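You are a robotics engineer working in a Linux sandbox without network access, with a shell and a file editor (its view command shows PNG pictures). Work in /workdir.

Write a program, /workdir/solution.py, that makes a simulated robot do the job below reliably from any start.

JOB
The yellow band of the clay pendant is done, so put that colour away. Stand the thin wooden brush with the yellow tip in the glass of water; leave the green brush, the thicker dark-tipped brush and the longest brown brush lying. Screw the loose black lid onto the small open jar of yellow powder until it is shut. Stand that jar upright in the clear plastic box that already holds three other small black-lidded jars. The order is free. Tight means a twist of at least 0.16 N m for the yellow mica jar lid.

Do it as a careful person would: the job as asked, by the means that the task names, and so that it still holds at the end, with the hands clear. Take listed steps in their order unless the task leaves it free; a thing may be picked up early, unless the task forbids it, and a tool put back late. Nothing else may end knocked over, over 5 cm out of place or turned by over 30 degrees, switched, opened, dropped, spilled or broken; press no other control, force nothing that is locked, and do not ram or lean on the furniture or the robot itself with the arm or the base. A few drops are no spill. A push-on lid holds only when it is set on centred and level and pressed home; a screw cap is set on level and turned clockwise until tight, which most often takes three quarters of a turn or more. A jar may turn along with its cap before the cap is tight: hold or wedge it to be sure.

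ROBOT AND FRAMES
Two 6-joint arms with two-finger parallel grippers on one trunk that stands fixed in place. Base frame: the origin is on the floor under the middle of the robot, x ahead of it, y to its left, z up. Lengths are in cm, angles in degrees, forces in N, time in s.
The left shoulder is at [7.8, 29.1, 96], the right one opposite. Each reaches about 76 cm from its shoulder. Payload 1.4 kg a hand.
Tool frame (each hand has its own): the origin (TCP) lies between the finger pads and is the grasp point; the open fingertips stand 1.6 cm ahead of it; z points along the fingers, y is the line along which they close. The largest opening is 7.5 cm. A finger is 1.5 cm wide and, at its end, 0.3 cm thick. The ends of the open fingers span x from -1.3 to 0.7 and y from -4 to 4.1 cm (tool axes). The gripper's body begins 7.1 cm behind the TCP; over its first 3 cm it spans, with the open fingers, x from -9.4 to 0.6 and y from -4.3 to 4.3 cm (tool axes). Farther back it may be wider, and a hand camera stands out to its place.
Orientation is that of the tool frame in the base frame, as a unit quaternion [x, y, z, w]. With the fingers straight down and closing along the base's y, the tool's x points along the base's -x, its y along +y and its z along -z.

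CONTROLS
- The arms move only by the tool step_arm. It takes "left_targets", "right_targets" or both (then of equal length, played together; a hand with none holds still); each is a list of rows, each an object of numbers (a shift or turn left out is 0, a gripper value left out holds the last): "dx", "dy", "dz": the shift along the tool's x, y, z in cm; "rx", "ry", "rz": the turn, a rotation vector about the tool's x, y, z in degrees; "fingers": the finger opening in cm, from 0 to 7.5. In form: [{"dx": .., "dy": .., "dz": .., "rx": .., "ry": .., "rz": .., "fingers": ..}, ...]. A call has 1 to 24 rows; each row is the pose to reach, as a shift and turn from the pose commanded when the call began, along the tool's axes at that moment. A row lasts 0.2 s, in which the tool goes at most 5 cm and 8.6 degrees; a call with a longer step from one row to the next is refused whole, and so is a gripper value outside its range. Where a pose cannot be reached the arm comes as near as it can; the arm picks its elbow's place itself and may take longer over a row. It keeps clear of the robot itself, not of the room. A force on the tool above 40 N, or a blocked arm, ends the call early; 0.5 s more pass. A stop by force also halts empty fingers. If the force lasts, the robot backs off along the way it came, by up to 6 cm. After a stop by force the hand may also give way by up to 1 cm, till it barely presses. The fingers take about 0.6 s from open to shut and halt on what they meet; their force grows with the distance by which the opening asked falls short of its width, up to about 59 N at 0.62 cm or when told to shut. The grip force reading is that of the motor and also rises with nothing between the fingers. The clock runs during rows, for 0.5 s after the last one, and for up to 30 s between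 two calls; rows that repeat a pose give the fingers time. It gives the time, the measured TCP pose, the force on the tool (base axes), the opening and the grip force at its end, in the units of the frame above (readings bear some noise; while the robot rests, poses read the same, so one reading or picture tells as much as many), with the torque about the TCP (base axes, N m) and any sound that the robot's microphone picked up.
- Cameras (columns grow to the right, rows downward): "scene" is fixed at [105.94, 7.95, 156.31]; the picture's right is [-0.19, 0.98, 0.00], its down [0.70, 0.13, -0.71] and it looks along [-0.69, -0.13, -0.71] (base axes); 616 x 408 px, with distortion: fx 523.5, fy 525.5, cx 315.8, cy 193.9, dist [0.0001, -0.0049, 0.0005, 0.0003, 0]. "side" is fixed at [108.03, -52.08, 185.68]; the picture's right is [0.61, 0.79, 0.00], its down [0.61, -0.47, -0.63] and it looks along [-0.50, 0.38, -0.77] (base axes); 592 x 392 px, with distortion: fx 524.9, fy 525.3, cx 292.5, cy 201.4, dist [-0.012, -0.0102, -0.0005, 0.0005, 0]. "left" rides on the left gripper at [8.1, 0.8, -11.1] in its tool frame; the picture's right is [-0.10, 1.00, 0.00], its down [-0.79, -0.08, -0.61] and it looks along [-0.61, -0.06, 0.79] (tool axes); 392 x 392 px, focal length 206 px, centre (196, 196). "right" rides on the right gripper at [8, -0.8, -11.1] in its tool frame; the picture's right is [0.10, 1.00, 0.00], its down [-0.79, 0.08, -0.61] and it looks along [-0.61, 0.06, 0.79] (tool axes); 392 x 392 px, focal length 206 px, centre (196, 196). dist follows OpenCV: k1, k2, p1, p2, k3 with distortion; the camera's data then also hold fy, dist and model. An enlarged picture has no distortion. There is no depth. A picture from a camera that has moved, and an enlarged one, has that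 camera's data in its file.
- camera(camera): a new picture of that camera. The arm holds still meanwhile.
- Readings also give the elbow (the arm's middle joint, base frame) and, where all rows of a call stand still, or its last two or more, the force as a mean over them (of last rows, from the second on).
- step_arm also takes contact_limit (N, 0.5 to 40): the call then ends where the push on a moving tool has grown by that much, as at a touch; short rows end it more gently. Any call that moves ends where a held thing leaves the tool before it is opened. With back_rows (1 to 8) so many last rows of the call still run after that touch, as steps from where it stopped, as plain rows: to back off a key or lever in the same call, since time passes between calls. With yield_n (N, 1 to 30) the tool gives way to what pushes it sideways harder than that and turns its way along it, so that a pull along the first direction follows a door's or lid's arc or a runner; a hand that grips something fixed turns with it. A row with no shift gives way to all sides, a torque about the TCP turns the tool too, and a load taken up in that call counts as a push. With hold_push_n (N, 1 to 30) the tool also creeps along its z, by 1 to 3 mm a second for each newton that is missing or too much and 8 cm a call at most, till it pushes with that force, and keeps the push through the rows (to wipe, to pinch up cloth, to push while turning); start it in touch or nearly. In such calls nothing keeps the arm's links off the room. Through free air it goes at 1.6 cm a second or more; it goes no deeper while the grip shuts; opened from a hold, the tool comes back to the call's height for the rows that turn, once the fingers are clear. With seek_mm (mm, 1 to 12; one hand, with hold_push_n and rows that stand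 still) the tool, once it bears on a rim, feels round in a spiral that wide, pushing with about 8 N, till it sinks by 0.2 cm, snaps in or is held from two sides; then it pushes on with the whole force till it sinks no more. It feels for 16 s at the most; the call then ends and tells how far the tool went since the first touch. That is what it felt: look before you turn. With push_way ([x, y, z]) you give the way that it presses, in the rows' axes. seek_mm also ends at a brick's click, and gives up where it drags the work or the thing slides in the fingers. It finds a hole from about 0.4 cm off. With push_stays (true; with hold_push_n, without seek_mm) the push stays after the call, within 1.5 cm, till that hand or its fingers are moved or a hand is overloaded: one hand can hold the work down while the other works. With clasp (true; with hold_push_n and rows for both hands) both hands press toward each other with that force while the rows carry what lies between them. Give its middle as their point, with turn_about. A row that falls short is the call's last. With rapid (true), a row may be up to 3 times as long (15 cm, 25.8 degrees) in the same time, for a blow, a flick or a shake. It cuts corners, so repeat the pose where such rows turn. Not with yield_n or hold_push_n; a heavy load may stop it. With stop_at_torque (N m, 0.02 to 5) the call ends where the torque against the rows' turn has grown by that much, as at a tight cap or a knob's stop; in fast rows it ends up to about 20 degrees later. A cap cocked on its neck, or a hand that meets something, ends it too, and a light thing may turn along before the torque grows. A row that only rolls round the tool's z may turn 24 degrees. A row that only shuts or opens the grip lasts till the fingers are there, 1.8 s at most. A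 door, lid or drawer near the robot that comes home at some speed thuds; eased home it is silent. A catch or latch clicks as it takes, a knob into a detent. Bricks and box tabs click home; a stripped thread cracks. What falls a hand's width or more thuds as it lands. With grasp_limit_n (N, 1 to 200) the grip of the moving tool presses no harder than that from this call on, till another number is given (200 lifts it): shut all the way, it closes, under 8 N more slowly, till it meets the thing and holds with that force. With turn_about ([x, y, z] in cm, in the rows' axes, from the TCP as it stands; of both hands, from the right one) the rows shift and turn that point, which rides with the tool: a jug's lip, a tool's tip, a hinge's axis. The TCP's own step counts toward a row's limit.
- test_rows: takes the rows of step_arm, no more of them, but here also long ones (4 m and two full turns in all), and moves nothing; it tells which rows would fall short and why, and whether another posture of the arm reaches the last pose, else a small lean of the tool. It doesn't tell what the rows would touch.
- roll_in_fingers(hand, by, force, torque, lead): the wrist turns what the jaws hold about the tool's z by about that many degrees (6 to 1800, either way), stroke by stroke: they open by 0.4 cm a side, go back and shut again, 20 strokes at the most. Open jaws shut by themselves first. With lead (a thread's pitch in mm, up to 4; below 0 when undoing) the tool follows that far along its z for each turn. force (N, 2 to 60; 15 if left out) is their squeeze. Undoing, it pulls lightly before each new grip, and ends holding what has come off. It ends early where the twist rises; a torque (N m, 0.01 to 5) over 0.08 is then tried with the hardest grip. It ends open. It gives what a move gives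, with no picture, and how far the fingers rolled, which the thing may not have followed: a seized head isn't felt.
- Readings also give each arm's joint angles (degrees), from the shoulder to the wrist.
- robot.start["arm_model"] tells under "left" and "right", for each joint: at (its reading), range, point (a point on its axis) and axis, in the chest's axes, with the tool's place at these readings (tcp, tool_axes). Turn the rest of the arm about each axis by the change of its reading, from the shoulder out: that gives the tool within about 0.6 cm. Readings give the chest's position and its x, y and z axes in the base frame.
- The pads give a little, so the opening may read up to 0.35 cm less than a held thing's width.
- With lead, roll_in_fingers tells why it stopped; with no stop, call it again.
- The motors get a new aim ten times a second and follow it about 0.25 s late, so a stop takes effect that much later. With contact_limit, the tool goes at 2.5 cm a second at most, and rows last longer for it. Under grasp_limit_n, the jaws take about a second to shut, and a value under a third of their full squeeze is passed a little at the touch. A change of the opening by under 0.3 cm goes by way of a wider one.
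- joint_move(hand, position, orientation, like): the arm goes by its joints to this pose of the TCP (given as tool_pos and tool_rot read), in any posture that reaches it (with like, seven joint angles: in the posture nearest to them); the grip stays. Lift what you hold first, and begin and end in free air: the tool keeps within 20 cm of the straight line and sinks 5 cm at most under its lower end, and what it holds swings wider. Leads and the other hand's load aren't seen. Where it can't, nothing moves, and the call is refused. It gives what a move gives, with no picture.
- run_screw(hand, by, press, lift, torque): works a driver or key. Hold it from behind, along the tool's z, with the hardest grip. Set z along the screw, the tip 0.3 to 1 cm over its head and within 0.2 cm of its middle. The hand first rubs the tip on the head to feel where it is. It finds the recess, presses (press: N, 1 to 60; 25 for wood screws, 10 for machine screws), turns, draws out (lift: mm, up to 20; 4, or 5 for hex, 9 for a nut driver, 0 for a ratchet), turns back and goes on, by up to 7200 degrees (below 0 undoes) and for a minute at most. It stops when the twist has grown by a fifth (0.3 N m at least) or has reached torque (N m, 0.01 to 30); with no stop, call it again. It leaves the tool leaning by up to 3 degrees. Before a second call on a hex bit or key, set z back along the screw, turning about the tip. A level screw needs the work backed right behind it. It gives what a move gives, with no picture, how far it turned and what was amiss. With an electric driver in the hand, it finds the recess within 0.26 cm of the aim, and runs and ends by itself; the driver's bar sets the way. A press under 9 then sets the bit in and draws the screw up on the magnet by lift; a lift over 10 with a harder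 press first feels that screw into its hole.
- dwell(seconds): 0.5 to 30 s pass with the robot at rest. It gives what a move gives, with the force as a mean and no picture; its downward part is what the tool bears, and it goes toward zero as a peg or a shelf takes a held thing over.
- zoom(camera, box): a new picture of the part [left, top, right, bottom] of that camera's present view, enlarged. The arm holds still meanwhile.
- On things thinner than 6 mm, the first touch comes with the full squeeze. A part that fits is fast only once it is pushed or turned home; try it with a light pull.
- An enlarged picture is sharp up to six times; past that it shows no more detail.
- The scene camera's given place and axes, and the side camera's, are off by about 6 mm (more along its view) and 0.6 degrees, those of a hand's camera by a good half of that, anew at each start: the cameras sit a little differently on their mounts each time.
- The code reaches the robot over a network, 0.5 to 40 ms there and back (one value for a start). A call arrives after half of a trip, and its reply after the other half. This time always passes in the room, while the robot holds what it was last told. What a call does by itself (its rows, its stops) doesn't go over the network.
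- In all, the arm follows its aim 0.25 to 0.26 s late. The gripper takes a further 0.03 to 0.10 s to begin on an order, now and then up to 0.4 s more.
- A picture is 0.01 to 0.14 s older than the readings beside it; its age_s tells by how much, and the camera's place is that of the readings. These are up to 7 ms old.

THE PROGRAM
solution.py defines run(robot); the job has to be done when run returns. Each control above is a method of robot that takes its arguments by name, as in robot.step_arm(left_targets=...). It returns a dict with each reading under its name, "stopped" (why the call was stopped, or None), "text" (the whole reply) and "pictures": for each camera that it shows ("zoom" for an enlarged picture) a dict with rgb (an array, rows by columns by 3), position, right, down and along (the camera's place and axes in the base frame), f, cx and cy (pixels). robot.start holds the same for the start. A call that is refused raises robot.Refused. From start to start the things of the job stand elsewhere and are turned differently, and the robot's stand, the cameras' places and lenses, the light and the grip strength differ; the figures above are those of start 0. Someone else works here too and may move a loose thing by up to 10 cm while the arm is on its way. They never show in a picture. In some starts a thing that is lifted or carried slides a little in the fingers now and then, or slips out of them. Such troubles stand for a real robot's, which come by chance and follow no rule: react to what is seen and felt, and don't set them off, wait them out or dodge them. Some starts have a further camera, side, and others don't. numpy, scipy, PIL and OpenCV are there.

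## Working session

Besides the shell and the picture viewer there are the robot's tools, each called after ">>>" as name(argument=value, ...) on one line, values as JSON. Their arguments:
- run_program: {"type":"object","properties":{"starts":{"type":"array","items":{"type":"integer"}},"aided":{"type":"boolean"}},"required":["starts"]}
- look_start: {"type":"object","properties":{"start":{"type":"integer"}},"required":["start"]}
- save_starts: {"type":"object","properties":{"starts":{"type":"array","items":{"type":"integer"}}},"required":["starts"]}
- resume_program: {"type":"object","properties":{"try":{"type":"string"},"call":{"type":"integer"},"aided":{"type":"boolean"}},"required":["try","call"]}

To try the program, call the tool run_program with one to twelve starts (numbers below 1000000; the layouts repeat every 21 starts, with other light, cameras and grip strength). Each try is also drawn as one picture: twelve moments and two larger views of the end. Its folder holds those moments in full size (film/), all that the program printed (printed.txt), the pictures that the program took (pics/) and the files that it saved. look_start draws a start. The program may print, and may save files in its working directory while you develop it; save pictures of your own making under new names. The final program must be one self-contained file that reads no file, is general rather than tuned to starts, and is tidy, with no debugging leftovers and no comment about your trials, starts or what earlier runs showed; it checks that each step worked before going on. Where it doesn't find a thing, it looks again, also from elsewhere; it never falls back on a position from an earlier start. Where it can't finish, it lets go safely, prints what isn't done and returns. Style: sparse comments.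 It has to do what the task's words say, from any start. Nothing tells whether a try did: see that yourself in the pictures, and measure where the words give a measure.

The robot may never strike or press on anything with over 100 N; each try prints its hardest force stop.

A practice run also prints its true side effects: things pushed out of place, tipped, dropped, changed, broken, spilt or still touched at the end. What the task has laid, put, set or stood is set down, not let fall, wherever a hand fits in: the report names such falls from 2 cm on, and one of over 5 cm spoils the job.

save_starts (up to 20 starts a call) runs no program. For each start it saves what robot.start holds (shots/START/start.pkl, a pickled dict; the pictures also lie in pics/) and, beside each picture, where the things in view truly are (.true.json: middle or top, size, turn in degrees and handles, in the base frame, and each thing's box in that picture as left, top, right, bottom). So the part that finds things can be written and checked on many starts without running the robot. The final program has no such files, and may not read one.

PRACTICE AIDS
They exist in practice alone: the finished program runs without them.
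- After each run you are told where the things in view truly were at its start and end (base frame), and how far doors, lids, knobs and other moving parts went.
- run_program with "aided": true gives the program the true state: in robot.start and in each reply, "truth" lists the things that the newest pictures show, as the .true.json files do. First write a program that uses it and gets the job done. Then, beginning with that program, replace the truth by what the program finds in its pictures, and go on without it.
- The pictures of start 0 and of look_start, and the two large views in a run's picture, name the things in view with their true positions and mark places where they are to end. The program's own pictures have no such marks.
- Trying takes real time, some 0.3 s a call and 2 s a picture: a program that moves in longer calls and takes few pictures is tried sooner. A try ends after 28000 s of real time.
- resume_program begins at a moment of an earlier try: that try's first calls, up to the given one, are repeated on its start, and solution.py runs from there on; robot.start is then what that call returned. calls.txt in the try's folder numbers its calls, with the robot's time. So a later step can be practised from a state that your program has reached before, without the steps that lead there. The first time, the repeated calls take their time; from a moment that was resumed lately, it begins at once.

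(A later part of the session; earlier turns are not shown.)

```bash
cd /workdir && ls && wc -l src/*.py
```

```text
aid.py
an3.py
an4.py
an5.py
an6.py
an7.py
an8.py
an9.py
base.py
build.py
cal.py
devwrap.py
dlog.py
ds.py
ds2.py
e1.py
e2.py
e3.py
e4.py
e5.py
e6.py
exp1.py
exp2.py
exp3.py
exp4.py
mont.py
off.py
pics
rc.py
runs
sfm.py
shots
sm.py
solution.py
src
start0
t1.py
t10.py
t11.py
t12.py
t13.py
t14.py
t15.py
t16.py
t2.py
t3.py
t4.py
t5.py
t6.py
t7.py
t8.py
t9.py
t_cal.py
tmp
tr.py
   73 src/p1_base.py
  273 src/p2_arm.py
  299 src/p3_view.py
   80 src/p4_find.py
   78 src/p5_room.py
  226 src/p6_things.py
  601 src/p7_job.py
 1630 total
```

```bash
cd /workdir && cat src/p1_base.py src/p2_arm.py
```

```text
"""Put the yellow colour away: lid onto the jar, jar into the clear box, brush into the water glass.

Lengths are in cm, angles in degrees, all places in the base frame.
"""
import itertools

import cv2
import numpy as np
from scipy.spatial.transform import Rotation

UP = np.array([0.0, 0.0, 1.0])
WORKTOP = 80.0                      # nominal; the survey measures it
AREA = (22.0, 78.0, -46.0, 46.0)    # part of the worktop that is searched: x from, to, y from, to

LID_RADIUS, LID_HEIGHT, THREAD_PITCH = 1.8, 1.45, 0.33
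JAR_RADIUS, JAR_HEIGHT, CLOSED_HEIGHT = 1.73, 3.3, 3.62
GLASS_RADIUS, GLASS_HEIGHT, GLASS_DEPTH = 3.4, 7.6, 7.0
BOX_SIZE, BOX_HEIGHT = np.array([15.9, 11.9]), 3.6
BRUSH_LENGTH, ROD_HEIGHT = 20.0, 0.45
APEX = np.array([0.63, 0.0, 1.48])  # the corner of a fingertip, in the tool frame


class Trouble(Exception):
    """A step did not work."""


def turn(vector):
    return Rotation.from_rotvec(vector, degrees=True).as_matrix()


def turn_of(matrix):
    return Rotation.from_matrix(matrix).as_rotvec(degrees=True)


def orthonormal(matrix):
    u, _, v = np.linalg.svd(matrix)
    return u @ v


def unit(v):
    return v / np.linalg.norm(v, axis=-1, keepdims=True)


def heading(angle):
    a = np.radians(angle)
    return np.stack([np.cos(a), np.sin(a), 0 * a], -1)


def bearing(v):
    return float(np.degrees(np.arctan2(v[1], v[0])))


def wrap(angle):
    return (angle + 180) % 360 - 180


def at_height(p, z):
    return np.array([p[0], p[1], z], float)


def apart(a, b):
    return float(np.hypot(a[0] - b[0], a[1] - b[1]))


def attitude(yaw, tilt=0.0):
    """Fingers down, then swung forward by tilt; forward is the side away from the hand's camera."""
    return turn([0, 0, yaw]) @ turn([0, -tilt, 0]) @ np.diag([-1.0, 1.0, -1.0])


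def skew(v):
    return np.cross(np.eye(3), v[..., None, :])


# ---------------------------------------------------------------- arms

class Chain:
    """Kinematics of one arm, as its motors read it and as it truly stands."""

    JOINTS = [0, 1, 3, 4, 5, 6]
    HOME = np.array([0.0, 20, 85, 75, 90, 0])
    # spread of: six joint zeros, wrist sag (2), mounting place, camera place, camera turn
    SPREAD = np.array([0.7, 0.15, 0.15, 4, 3, 3] + [0.15] * 2 + [0.2] * 3 + [0.06] * 3 + [0.3] * 3)

    def __init__(self, start, side):
        model, chest = start["arm_model"][side], np.array(start["chest position"])
        self.zero = np.array(model["at"])[self.JOINTS]
        self.limits = np.array(model["range"])[self.JOINTS]
        self.points = np.array(model["point"])[self.JOINTS] + chest
        self.axes = unit(np.array(model["axis"])[self.JOINTS])
        self.tcp = np.array(model["tcp"]) + chest
        self.tool = orthonormal(np.array(model["tool_axes"]).T)
        self.set_errors(np.zeros(len(self.SPREAD)))

    def read(self, q):
        """Tool place, axes, Jacobian (per degree) and joint points for these joint angles."""
        R, t, axes, points = np.eye(3), np.zeros(3), [], []
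        for axis, point, angle in zip(self.axes, self.points, np.radians(q - self.zero)):
            axes.append(R @ axis)
            points.append(R @ point + t)
            M = cv2.Rodrigues(axis * angle)[0]
            t, R = R @ (point - M @ point) + t, R @ M
        p, axes, points = R @ self.tcp + t, np.array(axes), np.array(points)
        return p, R @ self.tool, np.vstack([np.radians(np.cross(axes, p - points)).T, axes.T]), points

    def _bent(self, q):
        p, _, J, points = self.read(q)
        weight = np.cross(0.62 * points[5] + 0.38 * p - points[3:5], -0.11 * UP)
        sag = (weight * J[3:, 3:5].T).sum(1) * (self.errors[6:8] + [0.4, 0.25])
        return q + self.errors[:6] + np.r_[0, 0, 0, sag, 0]

    def set_errors(self, errors):
        self.errors = errors
        self.shift = self.read(self.HOME)[0] - self.read(self._bent(self.HOME))[0] + errors[8:11] - 0.15 * UP

    def true(self, q):
        p, R, J, points = self.read(self._bent(q))
        return p + self.shift, R, J, points + self.shift

    def solve(self, p, R, q, model=None):
        """Joint angles for a pose, and their least distance from a limit (negative: out of reach)."""
        q, weight = q.astype(float), np.array([1, 1, 1, 0.4, 0.4, 0.4])
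        for _ in range(30):
            here, axes, J, _ = (model or self.true)(q)
            miss = np.r_[p - here, np.degrees(cv2.Rodrigues(R @ axes.T)[0][:, 0])] * weight
            if np.abs(miss).max() < 0.003:
                return q, self.margin(q)
            J = J * weight[:, None]
            step = np.linalg.solve(J.T @ J + 1e-4 * np.eye(6), J.T @ miss)
            q = q + step * min(1, 25 / np.abs(step).max())
        return q, -90.0

    def margin(self, q):
        both = np.array([q, q + self.errors[:6]])
        return float(min((both - self.limits[:, 0]).min(), (self.limits[:, 1] - both).min()))

    def posture(self, p, R):
        """Like solve, from a guess with the elbow up."""
        inward = np.sign(self.axes[0][2])
        azimuth = bearing(p - self.points[0])
        roll = wrap(bearing(np.cross(R[:, 1], UP)) - azimuth)
        return self.solve(p, R, np.array([inward * azimuth, 35, 75, 60, 90, -inward * roll]))


def eased(length, speed):
    """Fractions of a way that is gone in steps of speed at the most, ever smaller toward its end."""
    steps = [0.04, 0.08, 0.14, 0.24]
    while sum(steps) < length:
        steps.append(min(1.7 * steps[-1], speed))
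    return np.cumsum(steps[::-1]) / sum(steps)


class Arm:
    """Moves one hand in true poses, making up for the joints' friction.

    The motors' aim is the posture goal plus a lead against friction. In free air the goal is set back to where the
    arm has got to after each move; in moves that press on something it is kept.
    """

    LAG = np.array([0.18, 0.75, 0.32, 0.27, 0.26, 0.3])

    def __init__(self, robot, side):
        self.robot, self.side = robot, side
        self.chain = Chain(robot.start, side)
        self.take(robot.start)
        self.goal, self.lead = self.q, np.zeros(6)
        picture = robot.start["pictures"][side]
        p, R = self.chain.read(self.q)[:2]
        self.eye = R.T @ (np.array(picture["position"]) - p)
        self.eye_axes = R.T @ camera_axes(picture)

    def take(self, reply):
        side = self.side
        rough = np.array(reply[side + "_joint angles"], float)[Chain.JOINTS]
        p, R, J, _ = self.chain.read(rough)
        weight = np.array([5, 5, 5, 0.3, 0.3, 0.3])
        miss = np.r_[reply[side + "_tool_pos"] - p, turn_of(Rotation.from_quat(reply[side + "_tool_rot"]).as_matrix() @ R.T)]
        J = J * weight[:, None]
        self.q = rough + np.linalg.solve(J.T @ J + 0.2 * np.eye(6), J.T @ (miss * weight))
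        self.gap = reply[side + "_finger_gap"]
        self.force = np.array(reply[side + "_force"], float)
        self.stopped = reply["stopped"]

    @property
    def p(self):
        return self.chain.true(self.q)[0]

    @property
    def R(self):
        return self.chain.true(self.q)[1]

    def _rows_between(self, a, b):
        (p0, R0), (p1, R1) = self.chain.read(a)[:2], self.chain.read(b)[:2]
        return int(max(np.linalg.norm(p1 - p0) / 4.2, np.linalg.norm(turn_of(R0.T @ R1)) / 8.0)) + 1

    def command(self, aims, fingers=None, **options):
        """Play joint aims as rows; returns whether they ran to their end."""
        last = self.goal + self.lead
        aims = [q for a, b in zip([last] + aims, aims) for q in np.linspace(a, b, self._rows_between(a, b) + 1)[1:]]
        for first in range(0, len(aims), 24):
            p0, R0 = self.chain.read(last)[:2]
            rows = []
            for last in aims[first:first + 24]:
                p, R = self.chain.read(last)[:2]
                values = np.r_[R0.T @ (p - p0), turn_of(R0.T @ R)]
                rows.append(dict(zip(("dx", "dy", "dz", "rx", "ry", "rz"), map(float, values))))
                if fingers is not None:
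                    rows[-1]["fingers"] = float(fingers)
            self.take(self.robot.step_arm(**{self.side + "_targets": rows}, **options))
            if self.stopped:
                self.goal, self.lead = self.q, np.zeros(6)
                return False
        return True

    def follow(self, postures, fingers=None, pressing=False, **options):
        """Run through postures, each joint's aim leading it by its friction lag."""
        lead, wanted, last, aims = self.lead, np.zeros(6), self.goal, []
        for k, q in enumerate(postures):
            ahead = postures[min(k + 3, len(postures) - 1)] - last
            wanted = np.where(np.abs(ahead) > 0.06, np.sign(ahead) * self.LAG, wanted)
            lead = lead + np.clip(wanted - lead, -0.7 * self.LAG, 0.7 * self.LAG)
            aims.append(q + lead)
            last = q
        if self.command(aims, fingers, **options):
            self.goal = last if pressing else self.q
            self.lead = np.clip(aims[-1] - self.goal, -self.LAG - 0.06, self.LAG + 0.06)
        elif "stop_at_torque" not in options:
            raise Trouble(f"the {self.side} hand was stopped: {self.stopped}")

    def trim(self, p, R, within):
        """Correct the hand's place; the shoulder, which sticks most, is spared where that tilts the hand little."""
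        weight, pushed = np.array([1, 1, 1, 0.1, 0.1, 0.1]), np.zeros(3)
        for _ in range(8):
            here, axes, J, _ = self.chain.true(self.q)
            miss = np.r_[p - here, turn_of(R @ axes.T)]
            if np.linalg.norm(miss[:3]) < within and np.linalg.norm(miss[3:]) < 1.5 or np.linalg.norm(pushed) > 1.2:
                return
            step = np.linalg.lstsq(J * weight[:, None] * [1, 0, 1, 1, 1, 1], miss * weight, rcond=None)[0]
            if np.linalg.norm((miss - J @ step)[3:]) > 1.0:
                step = np.linalg.solve(J.T @ J + 1e-4 * np.eye(6), J.T @ miss)
            self.follow([self.q + s * step for s in (0.3, 0.55, 0.75, 0.85)])
            pushed += p - self.p

    def line(self, p, R, speed):
        """Postures along the straight way to a pose, slowing at its end; speed is in cm a row."""
        p0, R0 = self.chain.true(self.goal)[:2]
        swing = turn_of(R0.T @ R)
        postures, q = [], self.goal
        for s in eased(max(np.linalg.norm(p - p0), np.linalg.norm(swing) * max(speed / 6.5, 0.25)), speed):
            q, margin = self.chain.solve(p0 + s * (p - p0), R0 @ turn(s * swing), q)
            if margin < min(0.5, self.chain.margin(self.goal) - 0.5):
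                raise Trouble(f"the {self.side} hand cannot reach {np.round(p, 1)}")
            postures.append(q)
        return postures

    def move(self, p, R, speed=2.0, within=None):
        """Go straight to a pose; with within (cm), correct until the hand is that near."""
        self.follow(self.line(p, R, speed))
        if within:
            self.trim(p, R, within)

    def press(self, p, R, speed=0.3):
        """Go slowly toward a pose that may lie a little beyond a touch."""
        self.follow(self.line(p, R, speed), pressing=True)

    def swing(self, p, R, fingers=None):
        """Go to a pose in free air by turning the joints evenly."""
        goal, margin = self.chain.posture(p, R)
        if margin < 0.5:
            raise Trouble(f"the {self.side} hand cannot reach {np.round(p, 1)}")
        poses = [self.chain.read(q)[:2] for q in np.linspace(self.goal, goal, 13)]
        steps = [max(np.linalg.norm(b[0] - a[0]) / 3.2, np.linalg.norm(turn_of(a[1].T @ b[1])) / 6.5)
                 for a, b in zip(poses, poses[1:])]
        self.follow(list(np.linspace(self.goal, goal, int(12 * max(steps)) + 2)[1:]), fingers)

    def glide(self, p, R):
        """Go straight if the joints allow it, else by turning them evenly."""
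        try:
            self.line(p, R, 2.0)
        except Trouble:
            return self.swing(p, R)
        self.move(p, R)

    def screw(self, p, R, point, angle, step=7.0, **options):
        """Turn the hand clockwise from the pose p, R about its z through point; returns the angle that it went."""
        axis, postures, q = -R[:, 2], [], self.goal
        for a in np.linspace(0, angle, int(abs(angle) / step) + 2)[1:]:
            M = turn(-a * axis)
            q, margin = self.chain.solve(point + M @ (p - point) - a / 360 * THREAD_PITCH * axis, M @ R, q)
            if margin < 1:
                break
            postures.append(q)
        if postures:
            self.follow(postures, **options)
        went = np.degrees(np.arctan2(np.cross(self.R[:, 1], R[:, 1]) @ axis, self.R[:, 1] @ R[:, 1]))
        return angle / 2 + wrap(went - angle / 2)

    def reaches(self, p, R):
        """Whether a pose is in reach with the elbow bent; a stretched arm misjudges forces."""
        if apart(p, self.chain.points[0]) > 75:
            return False
        q, margin = self.chain.posture(p, R)
        return margin > 2.5 and q[2] > 33

    def leaning(self, p, R):
        """R, leant away from the shoulder no more than it takes to reach p."""
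        axis = unit(np.cross(p - self.chain.points[0], UP))
        for tilt in range(0, 72, 2):
            if self.reaches(p, turn(tilt * axis) @ R):
                return turn(tilt * axis) @ R
        raise Trouble(f"the {self.side} hand cannot reach {np.round(p, 1)}")

    def grip(self, fingers, force=None):
        options = {} if force is None else {"grasp_limit_n": force}
        self.command([self.goal + self.lead] * 2, fingers, **options)

    def relax(self):
        """Take back what the command presses with."""
        self.command([self.q] * 2)
        self.goal, self.lead = self.q, np.zeros(6)

    def mount(self, view):
        """Give a picture of this hand the camera's true place."""
        p, R = self.chain.true(view.q)[:2]
        view.C = p + R @ (self.eye + self.chain.errors[11:14])
        view.R = R @ turn(self.chain.errors[14:17]) @ self.eye_axes
        view.tool = p, R

    def look(self, box=None):
        if box is None:
            picture = self.robot.camera(camera=self.side)["pictures"][self.side]
        else:
            picture = self.robot.zoom(camera=self.side, box=[int(b) for b in box])["pictures"]["zoom"]
        view = View(picture)
        view.q, view.arm = self.q, self
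        self.mount(view)
        view.hide_gripper(self.gap)
        return view

    def look_at(self, point, radius):
        """An enlarged picture of a ball of that radius."""
        view = View(self.robot.start["pictures"][self.side])
        view.q = self.q
        self.mount(view)
        return self.look(view.box_around(point, radius))
```

```bash
cd /workdir && cat src/p3_view.py src/p4_find.py src/p5_room.py
```

```text
# ---------------------------------------------------------------- pictures

def camera_axes(picture):
    return orthonormal(np.array([picture["right"], picture["down"], picture["along"]], float).T)


class View:
    """A picture with its pinhole camera; mask marks the pixels that show the room."""

    def __init__(self, picture):
        self.rgb = np.asarray(picture["rgb"], np.uint8)
        self.C, self.R = np.array(picture["position"], float), camera_axes(picture)
        self.f, self.c = float(picture["f"]), np.array([picture["cx"], picture["cy"]]) - 0.5
        self.mask = np.full(self.rgb.shape[:2], 255, np.uint8)
        self.arm = None

    def pixel(self, points):
        x = (np.asarray(points, float) - self.C) @ self.R
        return x[..., :2] / np.maximum(x[..., 2:], 1e-2) * self.f + self.c

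    def ray(self, pixels):
        n = (np.asarray(pixels, float) - self.c) / self.f
        return np.concatenate([n, np.ones_like(n[..., :1])], -1) @ self.R.T

    def on_level(self, pixels, z):
        ray = self.ray(pixels)
        return self.C + ray * ((z - self.C[2]) / ray[..., 2])[..., None]

    def scale(self, point):
        """Pixels to the cm at a point."""
        return self.f / max((point - self.C) @ self.R[:, 2], 1.0)

    def sample(self, image, pixels):
        flat = np.clip(pixels, -9, 3e4).astype(np.float32).reshape(-1, pixels.shape[-2], 2)
        values = cv2.remap(image, flat[..., 0], flat[..., 1], cv2.INTER_LINEAR)
        return values.reshape(pixels.shape[:-1] + image.shape[2:])

    def shows(self, pixels):
        return self.sample(self.mask, pixels) > 250

    def box_around(self, point, radius):
        size = np.array(self.rgb.shape[1::-1], float)
        reach = np.ptp(self.pixel(point + radius * np.vstack([np.eye(3), -np.eye(3)])), axis=0)
        span = size * np.clip((reach / size).max(), 1 / 6, 1)
        corner = np.clip(self.pixel(point) - span / 2, 0, size - span)
        return [int(v) for v in np.r_[corner, corner + span]]

    def hide(self, points):
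        outline = cv2.convexHull(np.clip(self.pixel(points), -9000, 9000).astype(np.int32))
        cv2.fillConvexPoly(self.mask, outline, 0)

    def hide_gripper(self, gap):
        p, R = self.tool
        finger = np.array([(0.8, -0.12, 1.72), (0.8, 0.5, 1.72), (-0.2, -0.12, 1.72), (0.9, 2.9, -6), (0.9, -0.12, -6),
                           (-9, -0.12, -6), (-9, 2.9, -6)]) + [0, gap / 2, 0]
        body = np.array(list(itertools.product((-10, 0.6), (-7, 7), (-5.5, -12))))
        for part in (finger, finger * [1, -1, 1], body):
            self.hide(part @ R.T + p)

    def top(self, z, grid):
        """The picture laid onto the level z, and where it is valid."""
        onto = np.array([[0, 1 / grid.res, grid.x], [1 / grid.res, 0, grid.y], [0, 0, z]]) - np.outer(self.C, UP)
        H = np.array([[self.f, 0, self.c[0]], [0, self.f, self.c[1]], [0, 0, 1]]) @ self.R.T @ onto
        size = grid.shape[::-1]
        rgb = cv2.warpPerspective(self.rgb, H, size, flags=cv2.INTER_CUBIC | cv2.WARP_INVERSE_MAP,
                                  borderMode=cv2.BORDER_REPLICATE)
        valid = cv2.warpPerspective(self.mask, H, size, flags=cv2.INTER_NEAREST | cv2.WARP_INVERSE_MAP) > 0
        depth = H[2, 0] * np.arange(size[0]) + H[2, 1] * np.arange(size[1])[:, None] + H[2, 2]
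        return rgb, valid & (depth > 1) & (self.f ** 2 * (self.C[2] - z) > 12 * depth ** 3)


class Grid:
    """A raster over the worktop: rows run along x, columns along y, res cells to the cm."""

    def __init__(self, res, area=AREA):
        self.res, self.x, self.y = res, area[0], area[2]
        self.shape = int((area[1] - area[0]) * res) + 1, int((area[3] - area[2]) * res) + 1

    @classmethod
    def around(cls, p, radius, res):
        return cls(res, (p[0] - radius, p[0] + radius, p[1] - radius, p[1] + radius))

    def place(self, row, column, z):
        row, column = np.broadcast_arrays(row, column)
        return np.stack([self.x + row / self.res, self.y + column / self.res, np.full(row.shape, float(z))], -1)

    def places(self, z):
        return self.place(np.arange(self.shape[0])[:, None], np.arange(self.shape[1]), z)

    def sample(self, image, points):
        cells = ((points[..., :2] - [self.x, self.y]) * self.res).astype(np.float32).reshape(-1, points.shape[-2], 2)
        values = cv2.remap(image, cells[..., 1], cells[..., 0], cv2.INTER_LINEAR)
        return values.reshape(points.shape[:-1] + image.shape[2:])


class Overhead:
    """The fixed scene camera; its enlarged pictures are joined into one sharp view."""

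    def __init__(self, robot):
        self.robot = robot
        given = View(robot.start["pictures"]["scene"])
        self.C, self.R = given.C, given.R

    def look(self, area=AREA, detail=18.0, height=8.0):
        whole = self.robot.camera(camera="scene")["pictures"]["scene"]
        view = View(whole)
        view.C, view.R = self.C, self.R
        size = np.array(view.rgb.shape[1::-1])
        spots = np.concatenate([Grid(1, area).places(z).reshape(-1, 3) for z in (WORKTOP, WORKTOP + height)])
        zoom = np.clip(detail / view.scale(spots.mean(0)), 1.5, 6)
        spots = np.clip(view.pixel(spots), 0, size - 1)
        tile = (size / zoom).astype(int)
        first = np.minimum(spots.min(0), size - tile)
        last = np.maximum(spots.max(0) - tile, first)
        counts = np.ceil((last - first) / (tile - 5)).astype(int) + 1
        tiles = []
        for corner in itertools.product(*(np.linspace(a, b, n).astype(int) for a, b, n in zip(first, last, counts))):
            if ((spots >= corner) & (spots <= corner + tile)).all(1).any():
                box = [int(v) for v in np.r_[corner, corner + tile]]
                tiles.append(View(self.robot.zoom(camera="scene", box=box)["pictures"]["zoom"]))
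        self._join(view, tiles, whole.get("fy", whole["f"]))
        return view

    def look_at(self, p, radius, detail=24.0, height=5.0):
        return self.look((p[0] - radius, p[0] + radius, p[1] - radius, p[1] + radius), detail, height)

    @staticmethod
    def _join(view, tiles, fy):
        f = tiles[0].f
        c = np.max([t.c * f / t.f for t in tiles], 0)
        size = tuple(int(v) for v in c + np.max([(t.rgb.shape[1::-1] - t.c) * f / t.f for t in tiles], 0))

        def lay(image, focal, centre, **options):
            k = f / np.asarray(focal)
            return cv2.warpAffine(image, np.c_[np.diag(k), c - k * centre], size, **options).astype(np.float32)

        whole = lay(view.rgb, (view.f, fy), view.c).max(2)
        total, weight = np.zeros(size[::-1] + (3,), np.float32), np.zeros(size[::-1], np.float32)
        for t in tiles:
            rgb = lay(t.rgb, (t.f, t.f), t.c, flags=cv2.INTER_CUBIC, borderMode=cv2.BORDER_REPLICATE)
            inner = cv2.distanceTransform(np.pad(t.mask[1:-1, 1:-1], 1), cv2.DIST_C, 3)
            inner, bright = lay(inner, (t.f, t.f), t.c) ** 3, rgb.max(2)
            both = (inner > 1) & (bright > 20) & (bright < 240) & (whole < 240)
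            gain = np.median(whole[both] / bright[both]) if both.any() else 1.0
            total += rgb * (gain * inner)[..., None]
            weight += inner
        view.rgb = np.clip(total / np.maximum(weight, 1e-6)[..., None], 0, 255).astype(np.uint8)
        view.mask, view.f, view.c = np.uint8(weight > 0) * 255, f, c


# ---------------------------------------------------------------- calibration

def place_camera(arm, views):
    """Measure where the hand's camera sits, from its open fingertips, which stay dark in all these views."""
    view, (p, R) = views[0], views[0].tool
    bright = np.sort([v.rgb.max(2) for v in views], 0)[-2].astype(np.float32)
    across, along = np.meshgrid(np.arange(-1.3, 1.3, 0.01), np.arange(-2, 1.6, 0.01))
    spread, slopes = arm.gap + 0.34, []
    for side in (-1, 1):
        plane = APEX + np.stack([0.8 * along, side * spread / 2 + across, 0.6 * along], -1)
        patch = view.sample(bright, view.pixel(plane @ R.T + p))
        dark = patch < (np.percentile(patch[:60], 15) + np.median(patch[240:])) / 2
        labels = cv2.connectedComponents(np.uint8(dark))[1]
        finger = labels == np.bincount(labels[:30][dark[:30]]).argmax()
        end = np.flatnonzero(finger.sum(1) > 8).max()
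        rows = slice(max(end - 15, 0), end + 1)
        ray = np.array([plane[end, 0, 0], plane[rows, :, 1][finger[rows]].mean(), plane[end, 0, 2]]) - R.T @ (view.C - p)
        slopes.append(ray / ray[2])
    eye = APEX - np.mean(slopes, 0) * spread / (slopes[1][1] - slopes[0][1])
    if np.linalg.norm(eye - arm.eye) > 1.8 or abs(slopes[1][0] - slopes[0][0]) > 0.012:
        return False
    arm.eye = eye
    return True


def features(view):
    grid = Grid(12)
    rgb, valid = view.top(WORKTOP + 0.7, grid)
    valid = cv2.erode(np.uint8(valid), np.ones((9, 9), np.uint8))
    x, y, w, h = cv2.boundingRect(valid)
    if min(w, h) < 30:
        return None
    sift = cv2.SIFT_create(nfeatures=2500, contrastThreshold=0.012, edgeThreshold=12, enable_precise_upscale=True)
    keys, looks = sift.detectAndCompute(cv2.cvtColor(rgb[y:y + h, x:x + w], cv2.COLOR_RGB2GRAY), valid[y:y + h, x:x + w])
    if len(keys) < 10:
        return None
    cells = np.array([k.pt for k in keys]) + [x, y]
    places = grid.place(cells[:, 1], cells[:, 0], WORKTOP + 0.7)
    return {"place": places, "ray": (view.pixel(places) - view.c) / view.f,
            "look": np.sqrt(looks / np.maximum(looks.sum(1, keepdims=True), 1)),
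            "angle": np.array([k.angle for k in keys]), "size": np.array([k.size for k in keys])}


def matches(a, b, reach):
    likeness = a["look"] @ b["look"].T
    for axis in (0, 1):
        likeness[np.abs(a["place"][:, axis, None] - b["place"][:, axis]) > reach] = 0
    i, j = np.arange(len(likeness)), likeness.argmax(1)
    best, mutual = likeness[i, j], likeness.argmax(0)[j] == i
    likeness[i, j] = 0
    good = (mutual & (1 - best < 0.6 * (1 - np.maximum(likeness.max(1), 0.7)))
            & (np.abs(wrap(a["angle"] - b["angle"][j])) < 25) & (np.abs(np.log(a["size"] / b["size"][j])) < 0.45))
    i, j = i[good], j[good]
    if len(i) >= 8:
        agree = cv2.findHomography(a["place"][i, :2], b["place"][j, :2], cv2.RANSAC, 2.0)[1]
        if agree is not None and agree.sum() >= 7:
            return zip(i[agree[:, 0] > 0], j[agree[:, 0] > 0])
    return []


def landmarks(views, reach):
    """Spots seen in several views: their rough places, and per sighting the view, the spot and the ray."""
    found, parent = [features(v) for v in views], {}

    def root(node):
        while parent.setdefault(node, node) != node:
            node = parent[node]
        return node

    for a, b in itertools.combinations([k for k, f in enumerate(found) if f], 2):
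        for i, j in matches(found[a], found[b], reach):
            parent[root((a, i))] = root((b, j))
    tracks, places, sightings = {}, [], []
    for node in list(parent):
        tracks.setdefault(root(node), []).append(node)
    for track in tracks.values():
        seen = {v for v, _ in track}
        if len(seen) == len(track) and (len(track) > 2 or 0 in seen):
            sightings += [(v, len(places), *found[v]["ray"][i]) for v, i in track]
            places.append(np.mean([found[v]["place"][i] for v, i in track], 0))
    if len(places) < 40:
        raise Trouble("the cameras see too little in common")
    sightings = np.array(sightings)
    return np.array(places), sightings[:, 0].astype(int), sightings[:, 1].astype(int), sightings[:, 2:]


def calibrate(views, arms, given, reach):
    """Bundle adjustment of the arms' errors and the scene camera (views[0], nominally at given).

    Returns the places of the landmarks that the scene camera confirms, and each view's count of good sightings.
    """
    X, of_view, of_spot, rays = landmarks(views, reach)
    n, m = len(views), len(Chain.SPREAD)
    own = m * len(arms)
    spread = np.r_[np.tile(Chain.SPREAD, len(arms)), [0.45] * 6, ([0.07] * 3 + [0.15] * 3) * (n - 1)]
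    state = np.r_[np.concatenate([arm.chain.errors for arm in arms]), np.zeros(6 * n)]
    state[own:own + 6] = np.r_[views[0].C - given.C, turn_of(views[0].R @ given.R.T)]

    def cameras(state):
        for k, arm in enumerate(arms):
            arm.chain.set_errors(state[k * m:(k + 1) * m].copy())
        views[0].C, views[0].R = given.C, given.R
        for view in views[1:]:
            view.arm.mount(view)
        extra = state[own:].reshape(n, 6)
        return np.array([v.C for v in views]) + extra[:, :3], turn(extra[:, 3:]) @ np.array([v.R for v in views])

    C, R = cameras(state)
    D = np.c_[np.zeros((6 * n, own)), np.eye(6 * n)]
    for k in range(own):
        C1, R1 = cameras(state + 0.1 * (np.arange(len(state)) == k))
        D[:, k] = np.c_[C1 - C, turn_of(R1 @ R.transpose(0, 2, 1))].ravel() / 0.1
    for step in range(24):
        C, R = cameras(state)
        sight = X[of_spot] - C[of_view]
        x = np.einsum("nji,nj->ni", R[of_view], sight)
        gain = np.linalg.norm(sight, axis=1)[:, None] / 0.04
        miss = (x[:, :2] / x[:, 2:] - rays) * gain
        J = np.concatenate([np.broadcast_to(np.eye(2), (len(x), 2, 2)), -x[:, :2, None] / x[:, 2:, None]], 2)
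        J_spot = (J * (gain / x[:, 2:])[..., None]) @ R[of_view].transpose(0, 2, 1)
        J_view = np.concatenate([-J_spot, np.radians(J_spot @ skew(sight))], 2)
        slack = max(1.0, 4 * reach * 0.75 ** step)
        weight = (1 / (slack + (miss ** 2).sum(1) / slack) ** 2)[:, None, None]
        W_view, W_spot = weight * J_view.transpose(0, 2, 1), weight * J_spot.transpose(0, 2, 1)
        H, g = np.zeros((n, n, 6, 6)), np.zeros((n, 6))
        V, h = np.tile(1e-3 * np.eye(3), (len(X), 1, 1)), np.zeros((len(X), 3))
        np.add.at(H, (of_view, of_view), W_view @ J_view)
        np.add.at(g, of_view, (W_view @ miss[..., None])[..., 0])
        np.add.at(V, of_spot, W_spot @ J_spot)
        np.add.at(h, of_spot, (W_spot @ miss[..., None])[..., 0])
        rise = X[:, 2] - np.median(X[:, 2])
        V[:, 2, 2] += 0.02 / (1 + rise ** 2)
        h[:, 2] += 0.02 * rise / (1 + rise ** 2)
        B = np.zeros((len(X), n, 6, 3))
        B[of_spot, of_view] = W_view @ J_spot
        B, V = B.reshape(len(X), 6 * n, 3), np.linalg.inv(V)
        BV, B = (M.transpose(1, 0, 2).reshape(6 * n, -1) for M in (B @ V, B))
        H = H.transpose(0, 2, 1, 3).reshape(6 * n, 6 * n) - BV @ B.T
        change = -np.linalg.solve(D.T @ H @ D + np.diag(spread ** -2.0), D.T @ (g.ravel() - BV @ h.ravel()) + state / spread ** 2)
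        state = state + change
        X = X - (V @ (h + (B.T @ D @ change).reshape(-1, 3))[..., None])[..., 0]
    for view, place, axes in zip(views, *cameras(state)):
        view.C, view.R = place, axes
    good = (miss ** 2).sum(1) < 6
    support = np.bincount(of_spot[good], minlength=len(X))
    confirmed = [s for s in of_spot[good & (of_view == 0)] if support[s] > 1]
    return X[confirmed], np.bincount(of_view[good], minlength=n)


# ---------------------------------------------------------------- outlines

LEVEL = np.eye(3)


def tones(rgb, blur=0.7):
    """A picture on a scale on which dark and bright edges count alike."""
    return cv2.GaussianBlur(np.log(rgb.astype(np.float32) + 12), (0, 0), blur)


def ring(centre, radius, count=60, axes=LEVEL):
    angles = np.arange(count) * 360 / count
    return centre + radius * heading(angles) @ axes.T, heading(angles + 90) @ axes.T


def wall(view, top, radius, height, axes):
    """The edges that a view has of a cylinder's wall: the near lower rim and both sides, with their tangents."""
    points, tangents = ring(top, radius, 60, axes)
    facing = ((points - top) * (view.C - points)).sum(1) > 0
    drop = -height * axes[:, 2]
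    sides = points[facing != np.roll(facing, 1)]
    sides = np.concatenate([sides + s * drop for s in np.linspace(0.1, 0.9, 5)])
    return np.concatenate([points[facing] + drop, sides]), np.concatenate([tangents[facing], np.tile(drop, (len(sides), 1))])


def lid_edges(view, top, axes):
    bevel = 0.12
    parts = ring(top, LID_RADIUS - bevel, 60, axes), wall(view, top - bevel * axes[:, 2], LID_RADIUS, LID_HEIGHT - bevel, axes)
    return [np.concatenate(p) for p in zip(*parts)]


def jar_edges(view, top, axes):
    parts = ring(top, 1.55, 60, axes), ring(top, 1.39, 60, axes), wall(view, top - 1.2 * axes[:, 2], JAR_RADIUS, 1.8, axes)
    return [np.concatenate(p) for p in zip(*parts)]


def rim_edges(view, top, axes):
    return ring(top, GLASS_RADIUS, 90, axes)


def steps_at(view, tone, points, tangents, shifts, width):
    """For each shift of a curve, the picture's change across it and along it, and which of its points are in view."""
    along = unit(view.pixel(points + 0.01 * tangents) - view.pixel(points)) * max(width * view.scale(points.mean(0)), 0.9)
    pixels = view.pixel(points + shifts[:, None])
    changes = [np.linalg.norm(view.sample(tone, pixels + way) - view.sample(tone, pixels - way), axis=-1)
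               for way in (along[:, ::-1] * [1, -1], along)]
    return *changes, view.shows(pixels)


def fit(view, edges, top, axes, reach, depth):
    """Move a round thing, by reach in its plane and depth along the view, until its edges lie best on the picture's."""
    ways, tone = np.array([axes[:, 0], axes[:, 1], unit(top - view.C)]), tones(view.rgb)
    for step in (0.16, 0.06, 0.02):
        steps = [np.arange(-int(r / s), int(r / s) + 1) * s for r, s in ((reach, step), (reach, step), (depth, 2.5 * step))]
        shifts = np.stack(np.meshgrid(*steps), -1).reshape(-1, 3) @ ways
        across, _, seen = steps_at(view, tone, *edges(view, top, axes), shifts, 0.7 * step + 0.02)
        score = (seen * across / (across + 0.5)).sum(1) / np.maximum(seen.sum(1), 0.7 * seen.sum(1).max() + 1)
        top, reach, depth = top + shifts[score.argmax()], 1.6 * step, min(depth, 3.5 * step)
    return top


def support(view, edges, top, axes):
    """The part of a thing's edges that the picture truly shows."""
    shifts = 0.04 * np.vstack([0 * UP, view.R.T[:2], -view.R.T[:2]])
    across, along, seen = steps_at(view, tones(view.rgb, 1.2), *edges(view, top, axes), shifts, 0.07)
    return ((across > np.maximum(2.5 * along, 0.1)).any(0) & seen[0]).sum() / max(seen[0].sum(), 0.4 * seen.shape[1])


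def locate(view, edges, top, axes=LEVEL, reach=2.0, depth=0.5):
    """The top of a round thing near the expected place, or None."""
    top = fit(view, edges, top, axes, reach, depth)
    return top if support(view, edges, top, axes) > 0.75 else None


def likeness(before, now, centre):
    """How alike two views from about one viewpoint show the surroundings of a point."""
    plane = centre + np.arange(-4, 4, 0.1)[:, None, None] * before.R[:, 1] + np.arange(-8, 8, 0.1)[:, None] * before.R[:, 0]
    patches = [view.sample(tones(view.rgb), view.pixel(plane)) for view in (before, now)]
    before, now = (cv2.GaussianBlur(patch, (0, 0), 1.2) - cv2.GaussianBlur(patch, (0, 0), 5) for patch in patches)
    return float(cv2.matchTemplate(now, before[6:-6, 6:-6], cv2.TM_CCOEFF_NORMED).max())
# ---------------------------------------------------------------- obstacles

def hand_points(gap):
    """Points all over a hand with that opening, in its tool frame."""
    t, across, outer, side = (a.ravel() for a in np.meshgrid([0, 0.08, 0.18, 0.3, 0.45, 0.6, 0.8, 1], [0, 0.5, 1], [0, 1], [-1, 1]))
    fingers = np.stack([0.63 - 9.6 * t * across, side * (gap / 2 + outer * (0.3 + 2.6 * t)), 1.6 - 7.6 * t], -1)
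    body = list(itertools.product((0.6, -4.4, -9.4), (-5.5, -2.7, 0, 2.7, 5.5), (-7.1, -10)))
    camera = list(itertools.product((3, 5, 6.7, 8.1, 9.5), (-2, 0, 2), (-9.7, -11.1, -12.5)))
    return np.concatenate([fingers, body, camera])


class Post:
    """What stands within radius of a level line or point, up to its height."""

    def __init__(self, ends, radius):
        self.ends, self.radius = np.reshape(ends, (-1, 3)), radius

    def clearance(self, points):
        way, offsets = (self.ends[-1] - self.ends[0])[:2], points[:, :2] - self.ends[0, :2]
        along = np.clip(offsets @ way / (way @ way + 1e-9), 0, 1)
        beside = np.linalg.norm(offsets - along[:, None] * way, axis=1) - self.radius
        return np.hypot(np.maximum(beside, 0), np.maximum(points[:, 2] - self.ends[0, 2], 0)).min()


class Relief:
    """How high things stand on the worktop, from the levels at which the views agree."""

    STEP = 0.4

    def __init__(self, views, level):
        self.grid, self.level = Grid(5), level
        rises = np.arange(26) * self.STEP
        agreement = np.array([self._agreement(views, level + rise) for rise in rises])
        sure = agreement.max(0) > 0.2
        self.height = np.where(sure, rises[agreement.argmax(0)], 0).astype(np.float32)
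        flat = cv2.morphologyEx(np.uint8(agreement[0] > np.maximum(agreement[2:].max(0), 0.25)), cv2.MORPH_OPEN, np.ones((3, 3)))
        self.worktop = cv2.fillConvexPoly(0 * flat, cv2.convexHull(cv2.findNonZero(flat)), 1)
        self.posts = {}
        self._layers = None

    def _agreement(self, views, z):
        total = np.zeros(self.grid.shape + (3,), np.float32)
        own, count = np.zeros((2,) + self.grid.shape, np.float32)
        for view in views:
            rgb, valid = view.top(z, self.grid)
            detail = cv2.GaussianBlur(np.log(rgb.astype(np.float32) + 12), (0, 0), 0.7)
            detail -= cv2.GaussianBlur(detail, (0, 0), 2.0)
            valid = cv2.erode(np.uint8(valid), np.ones((5, 5)))
            detail *= (valid / np.sqrt(cv2.GaussianBlur((detail ** 2).sum(2), (0, 0), 1.7) + 0.03 ** 2))[..., None]
            total += detail
            own += (detail ** 2).sum(2)
            count += valid
        return cv2.GaussianBlur(((total ** 2).sum(2) - own) / (count * (count - 1) + 6), (0, 0), 1.7)

    def paint(self, points, width, height):
        cells = np.round((np.reshape(points, (-1, 3))[:, 1::-1] - [self.grid.y, self.grid.x]) * self.grid.res).astype(np.int32)
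        cv2.polylines(self.height, [np.repeat(cells, 2, 0)], True, height, int(width * self.grid.res))
        self._layers = None

    def add(self, name, post):
        self.paint(post.ends, 2 * post.radius + 2, 0)
        self.posts[name] = post

    def crowding(self, points, but=()):
        """A cost for how near these points come to things; posts are the things whose shape is known."""
        if self._layers is None:
            self._layers = np.array([cv2.GaussianBlur(np.float32(self.height > 0.75 * rise + 0.1), (0, 0), (0.25 + 0.12 * rise) * self.grid.res)
                                     for rise in np.arange(36) * self.STEP])
        cells = np.c_[(points[:, 2] - self.level) / self.STEP, (points[:, :2] - [self.grid.x, self.grid.y]) * self.grid.res]
        cost = self._layers[tuple(np.clip(np.round(cells).astype(int), 0, np.array(self._layers.shape) - 1).T)].sum()
        return float(cost) + sum(100 * np.exp(-post.clearance(points) / 0.4) for name, post in self.posts.items() if name not in but)

    def free_spots(self, radius):
        """Places with no raised thing within radius, well inside the worktop."""
        room = cv2.distanceTransform(np.pad(self.worktop & (self.height < 0.5), 1), cv2.DIST_L2, 5)[1:-1, 1:-1] / self.grid.res
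        inside = cv2.distanceTransform(np.pad(self.worktop, 1), cv2.DIST_L2, 5)[1:-1, 1:-1] / self.grid.res
        spots = self.grid.places(self.level)[::4, ::4][((room > radius) & (inside > 3.5))[::4, ::4]]
        return [s for s in spots if all(post.clearance(s[None]) > radius + 0.5 for post in self.posts.values())]
```

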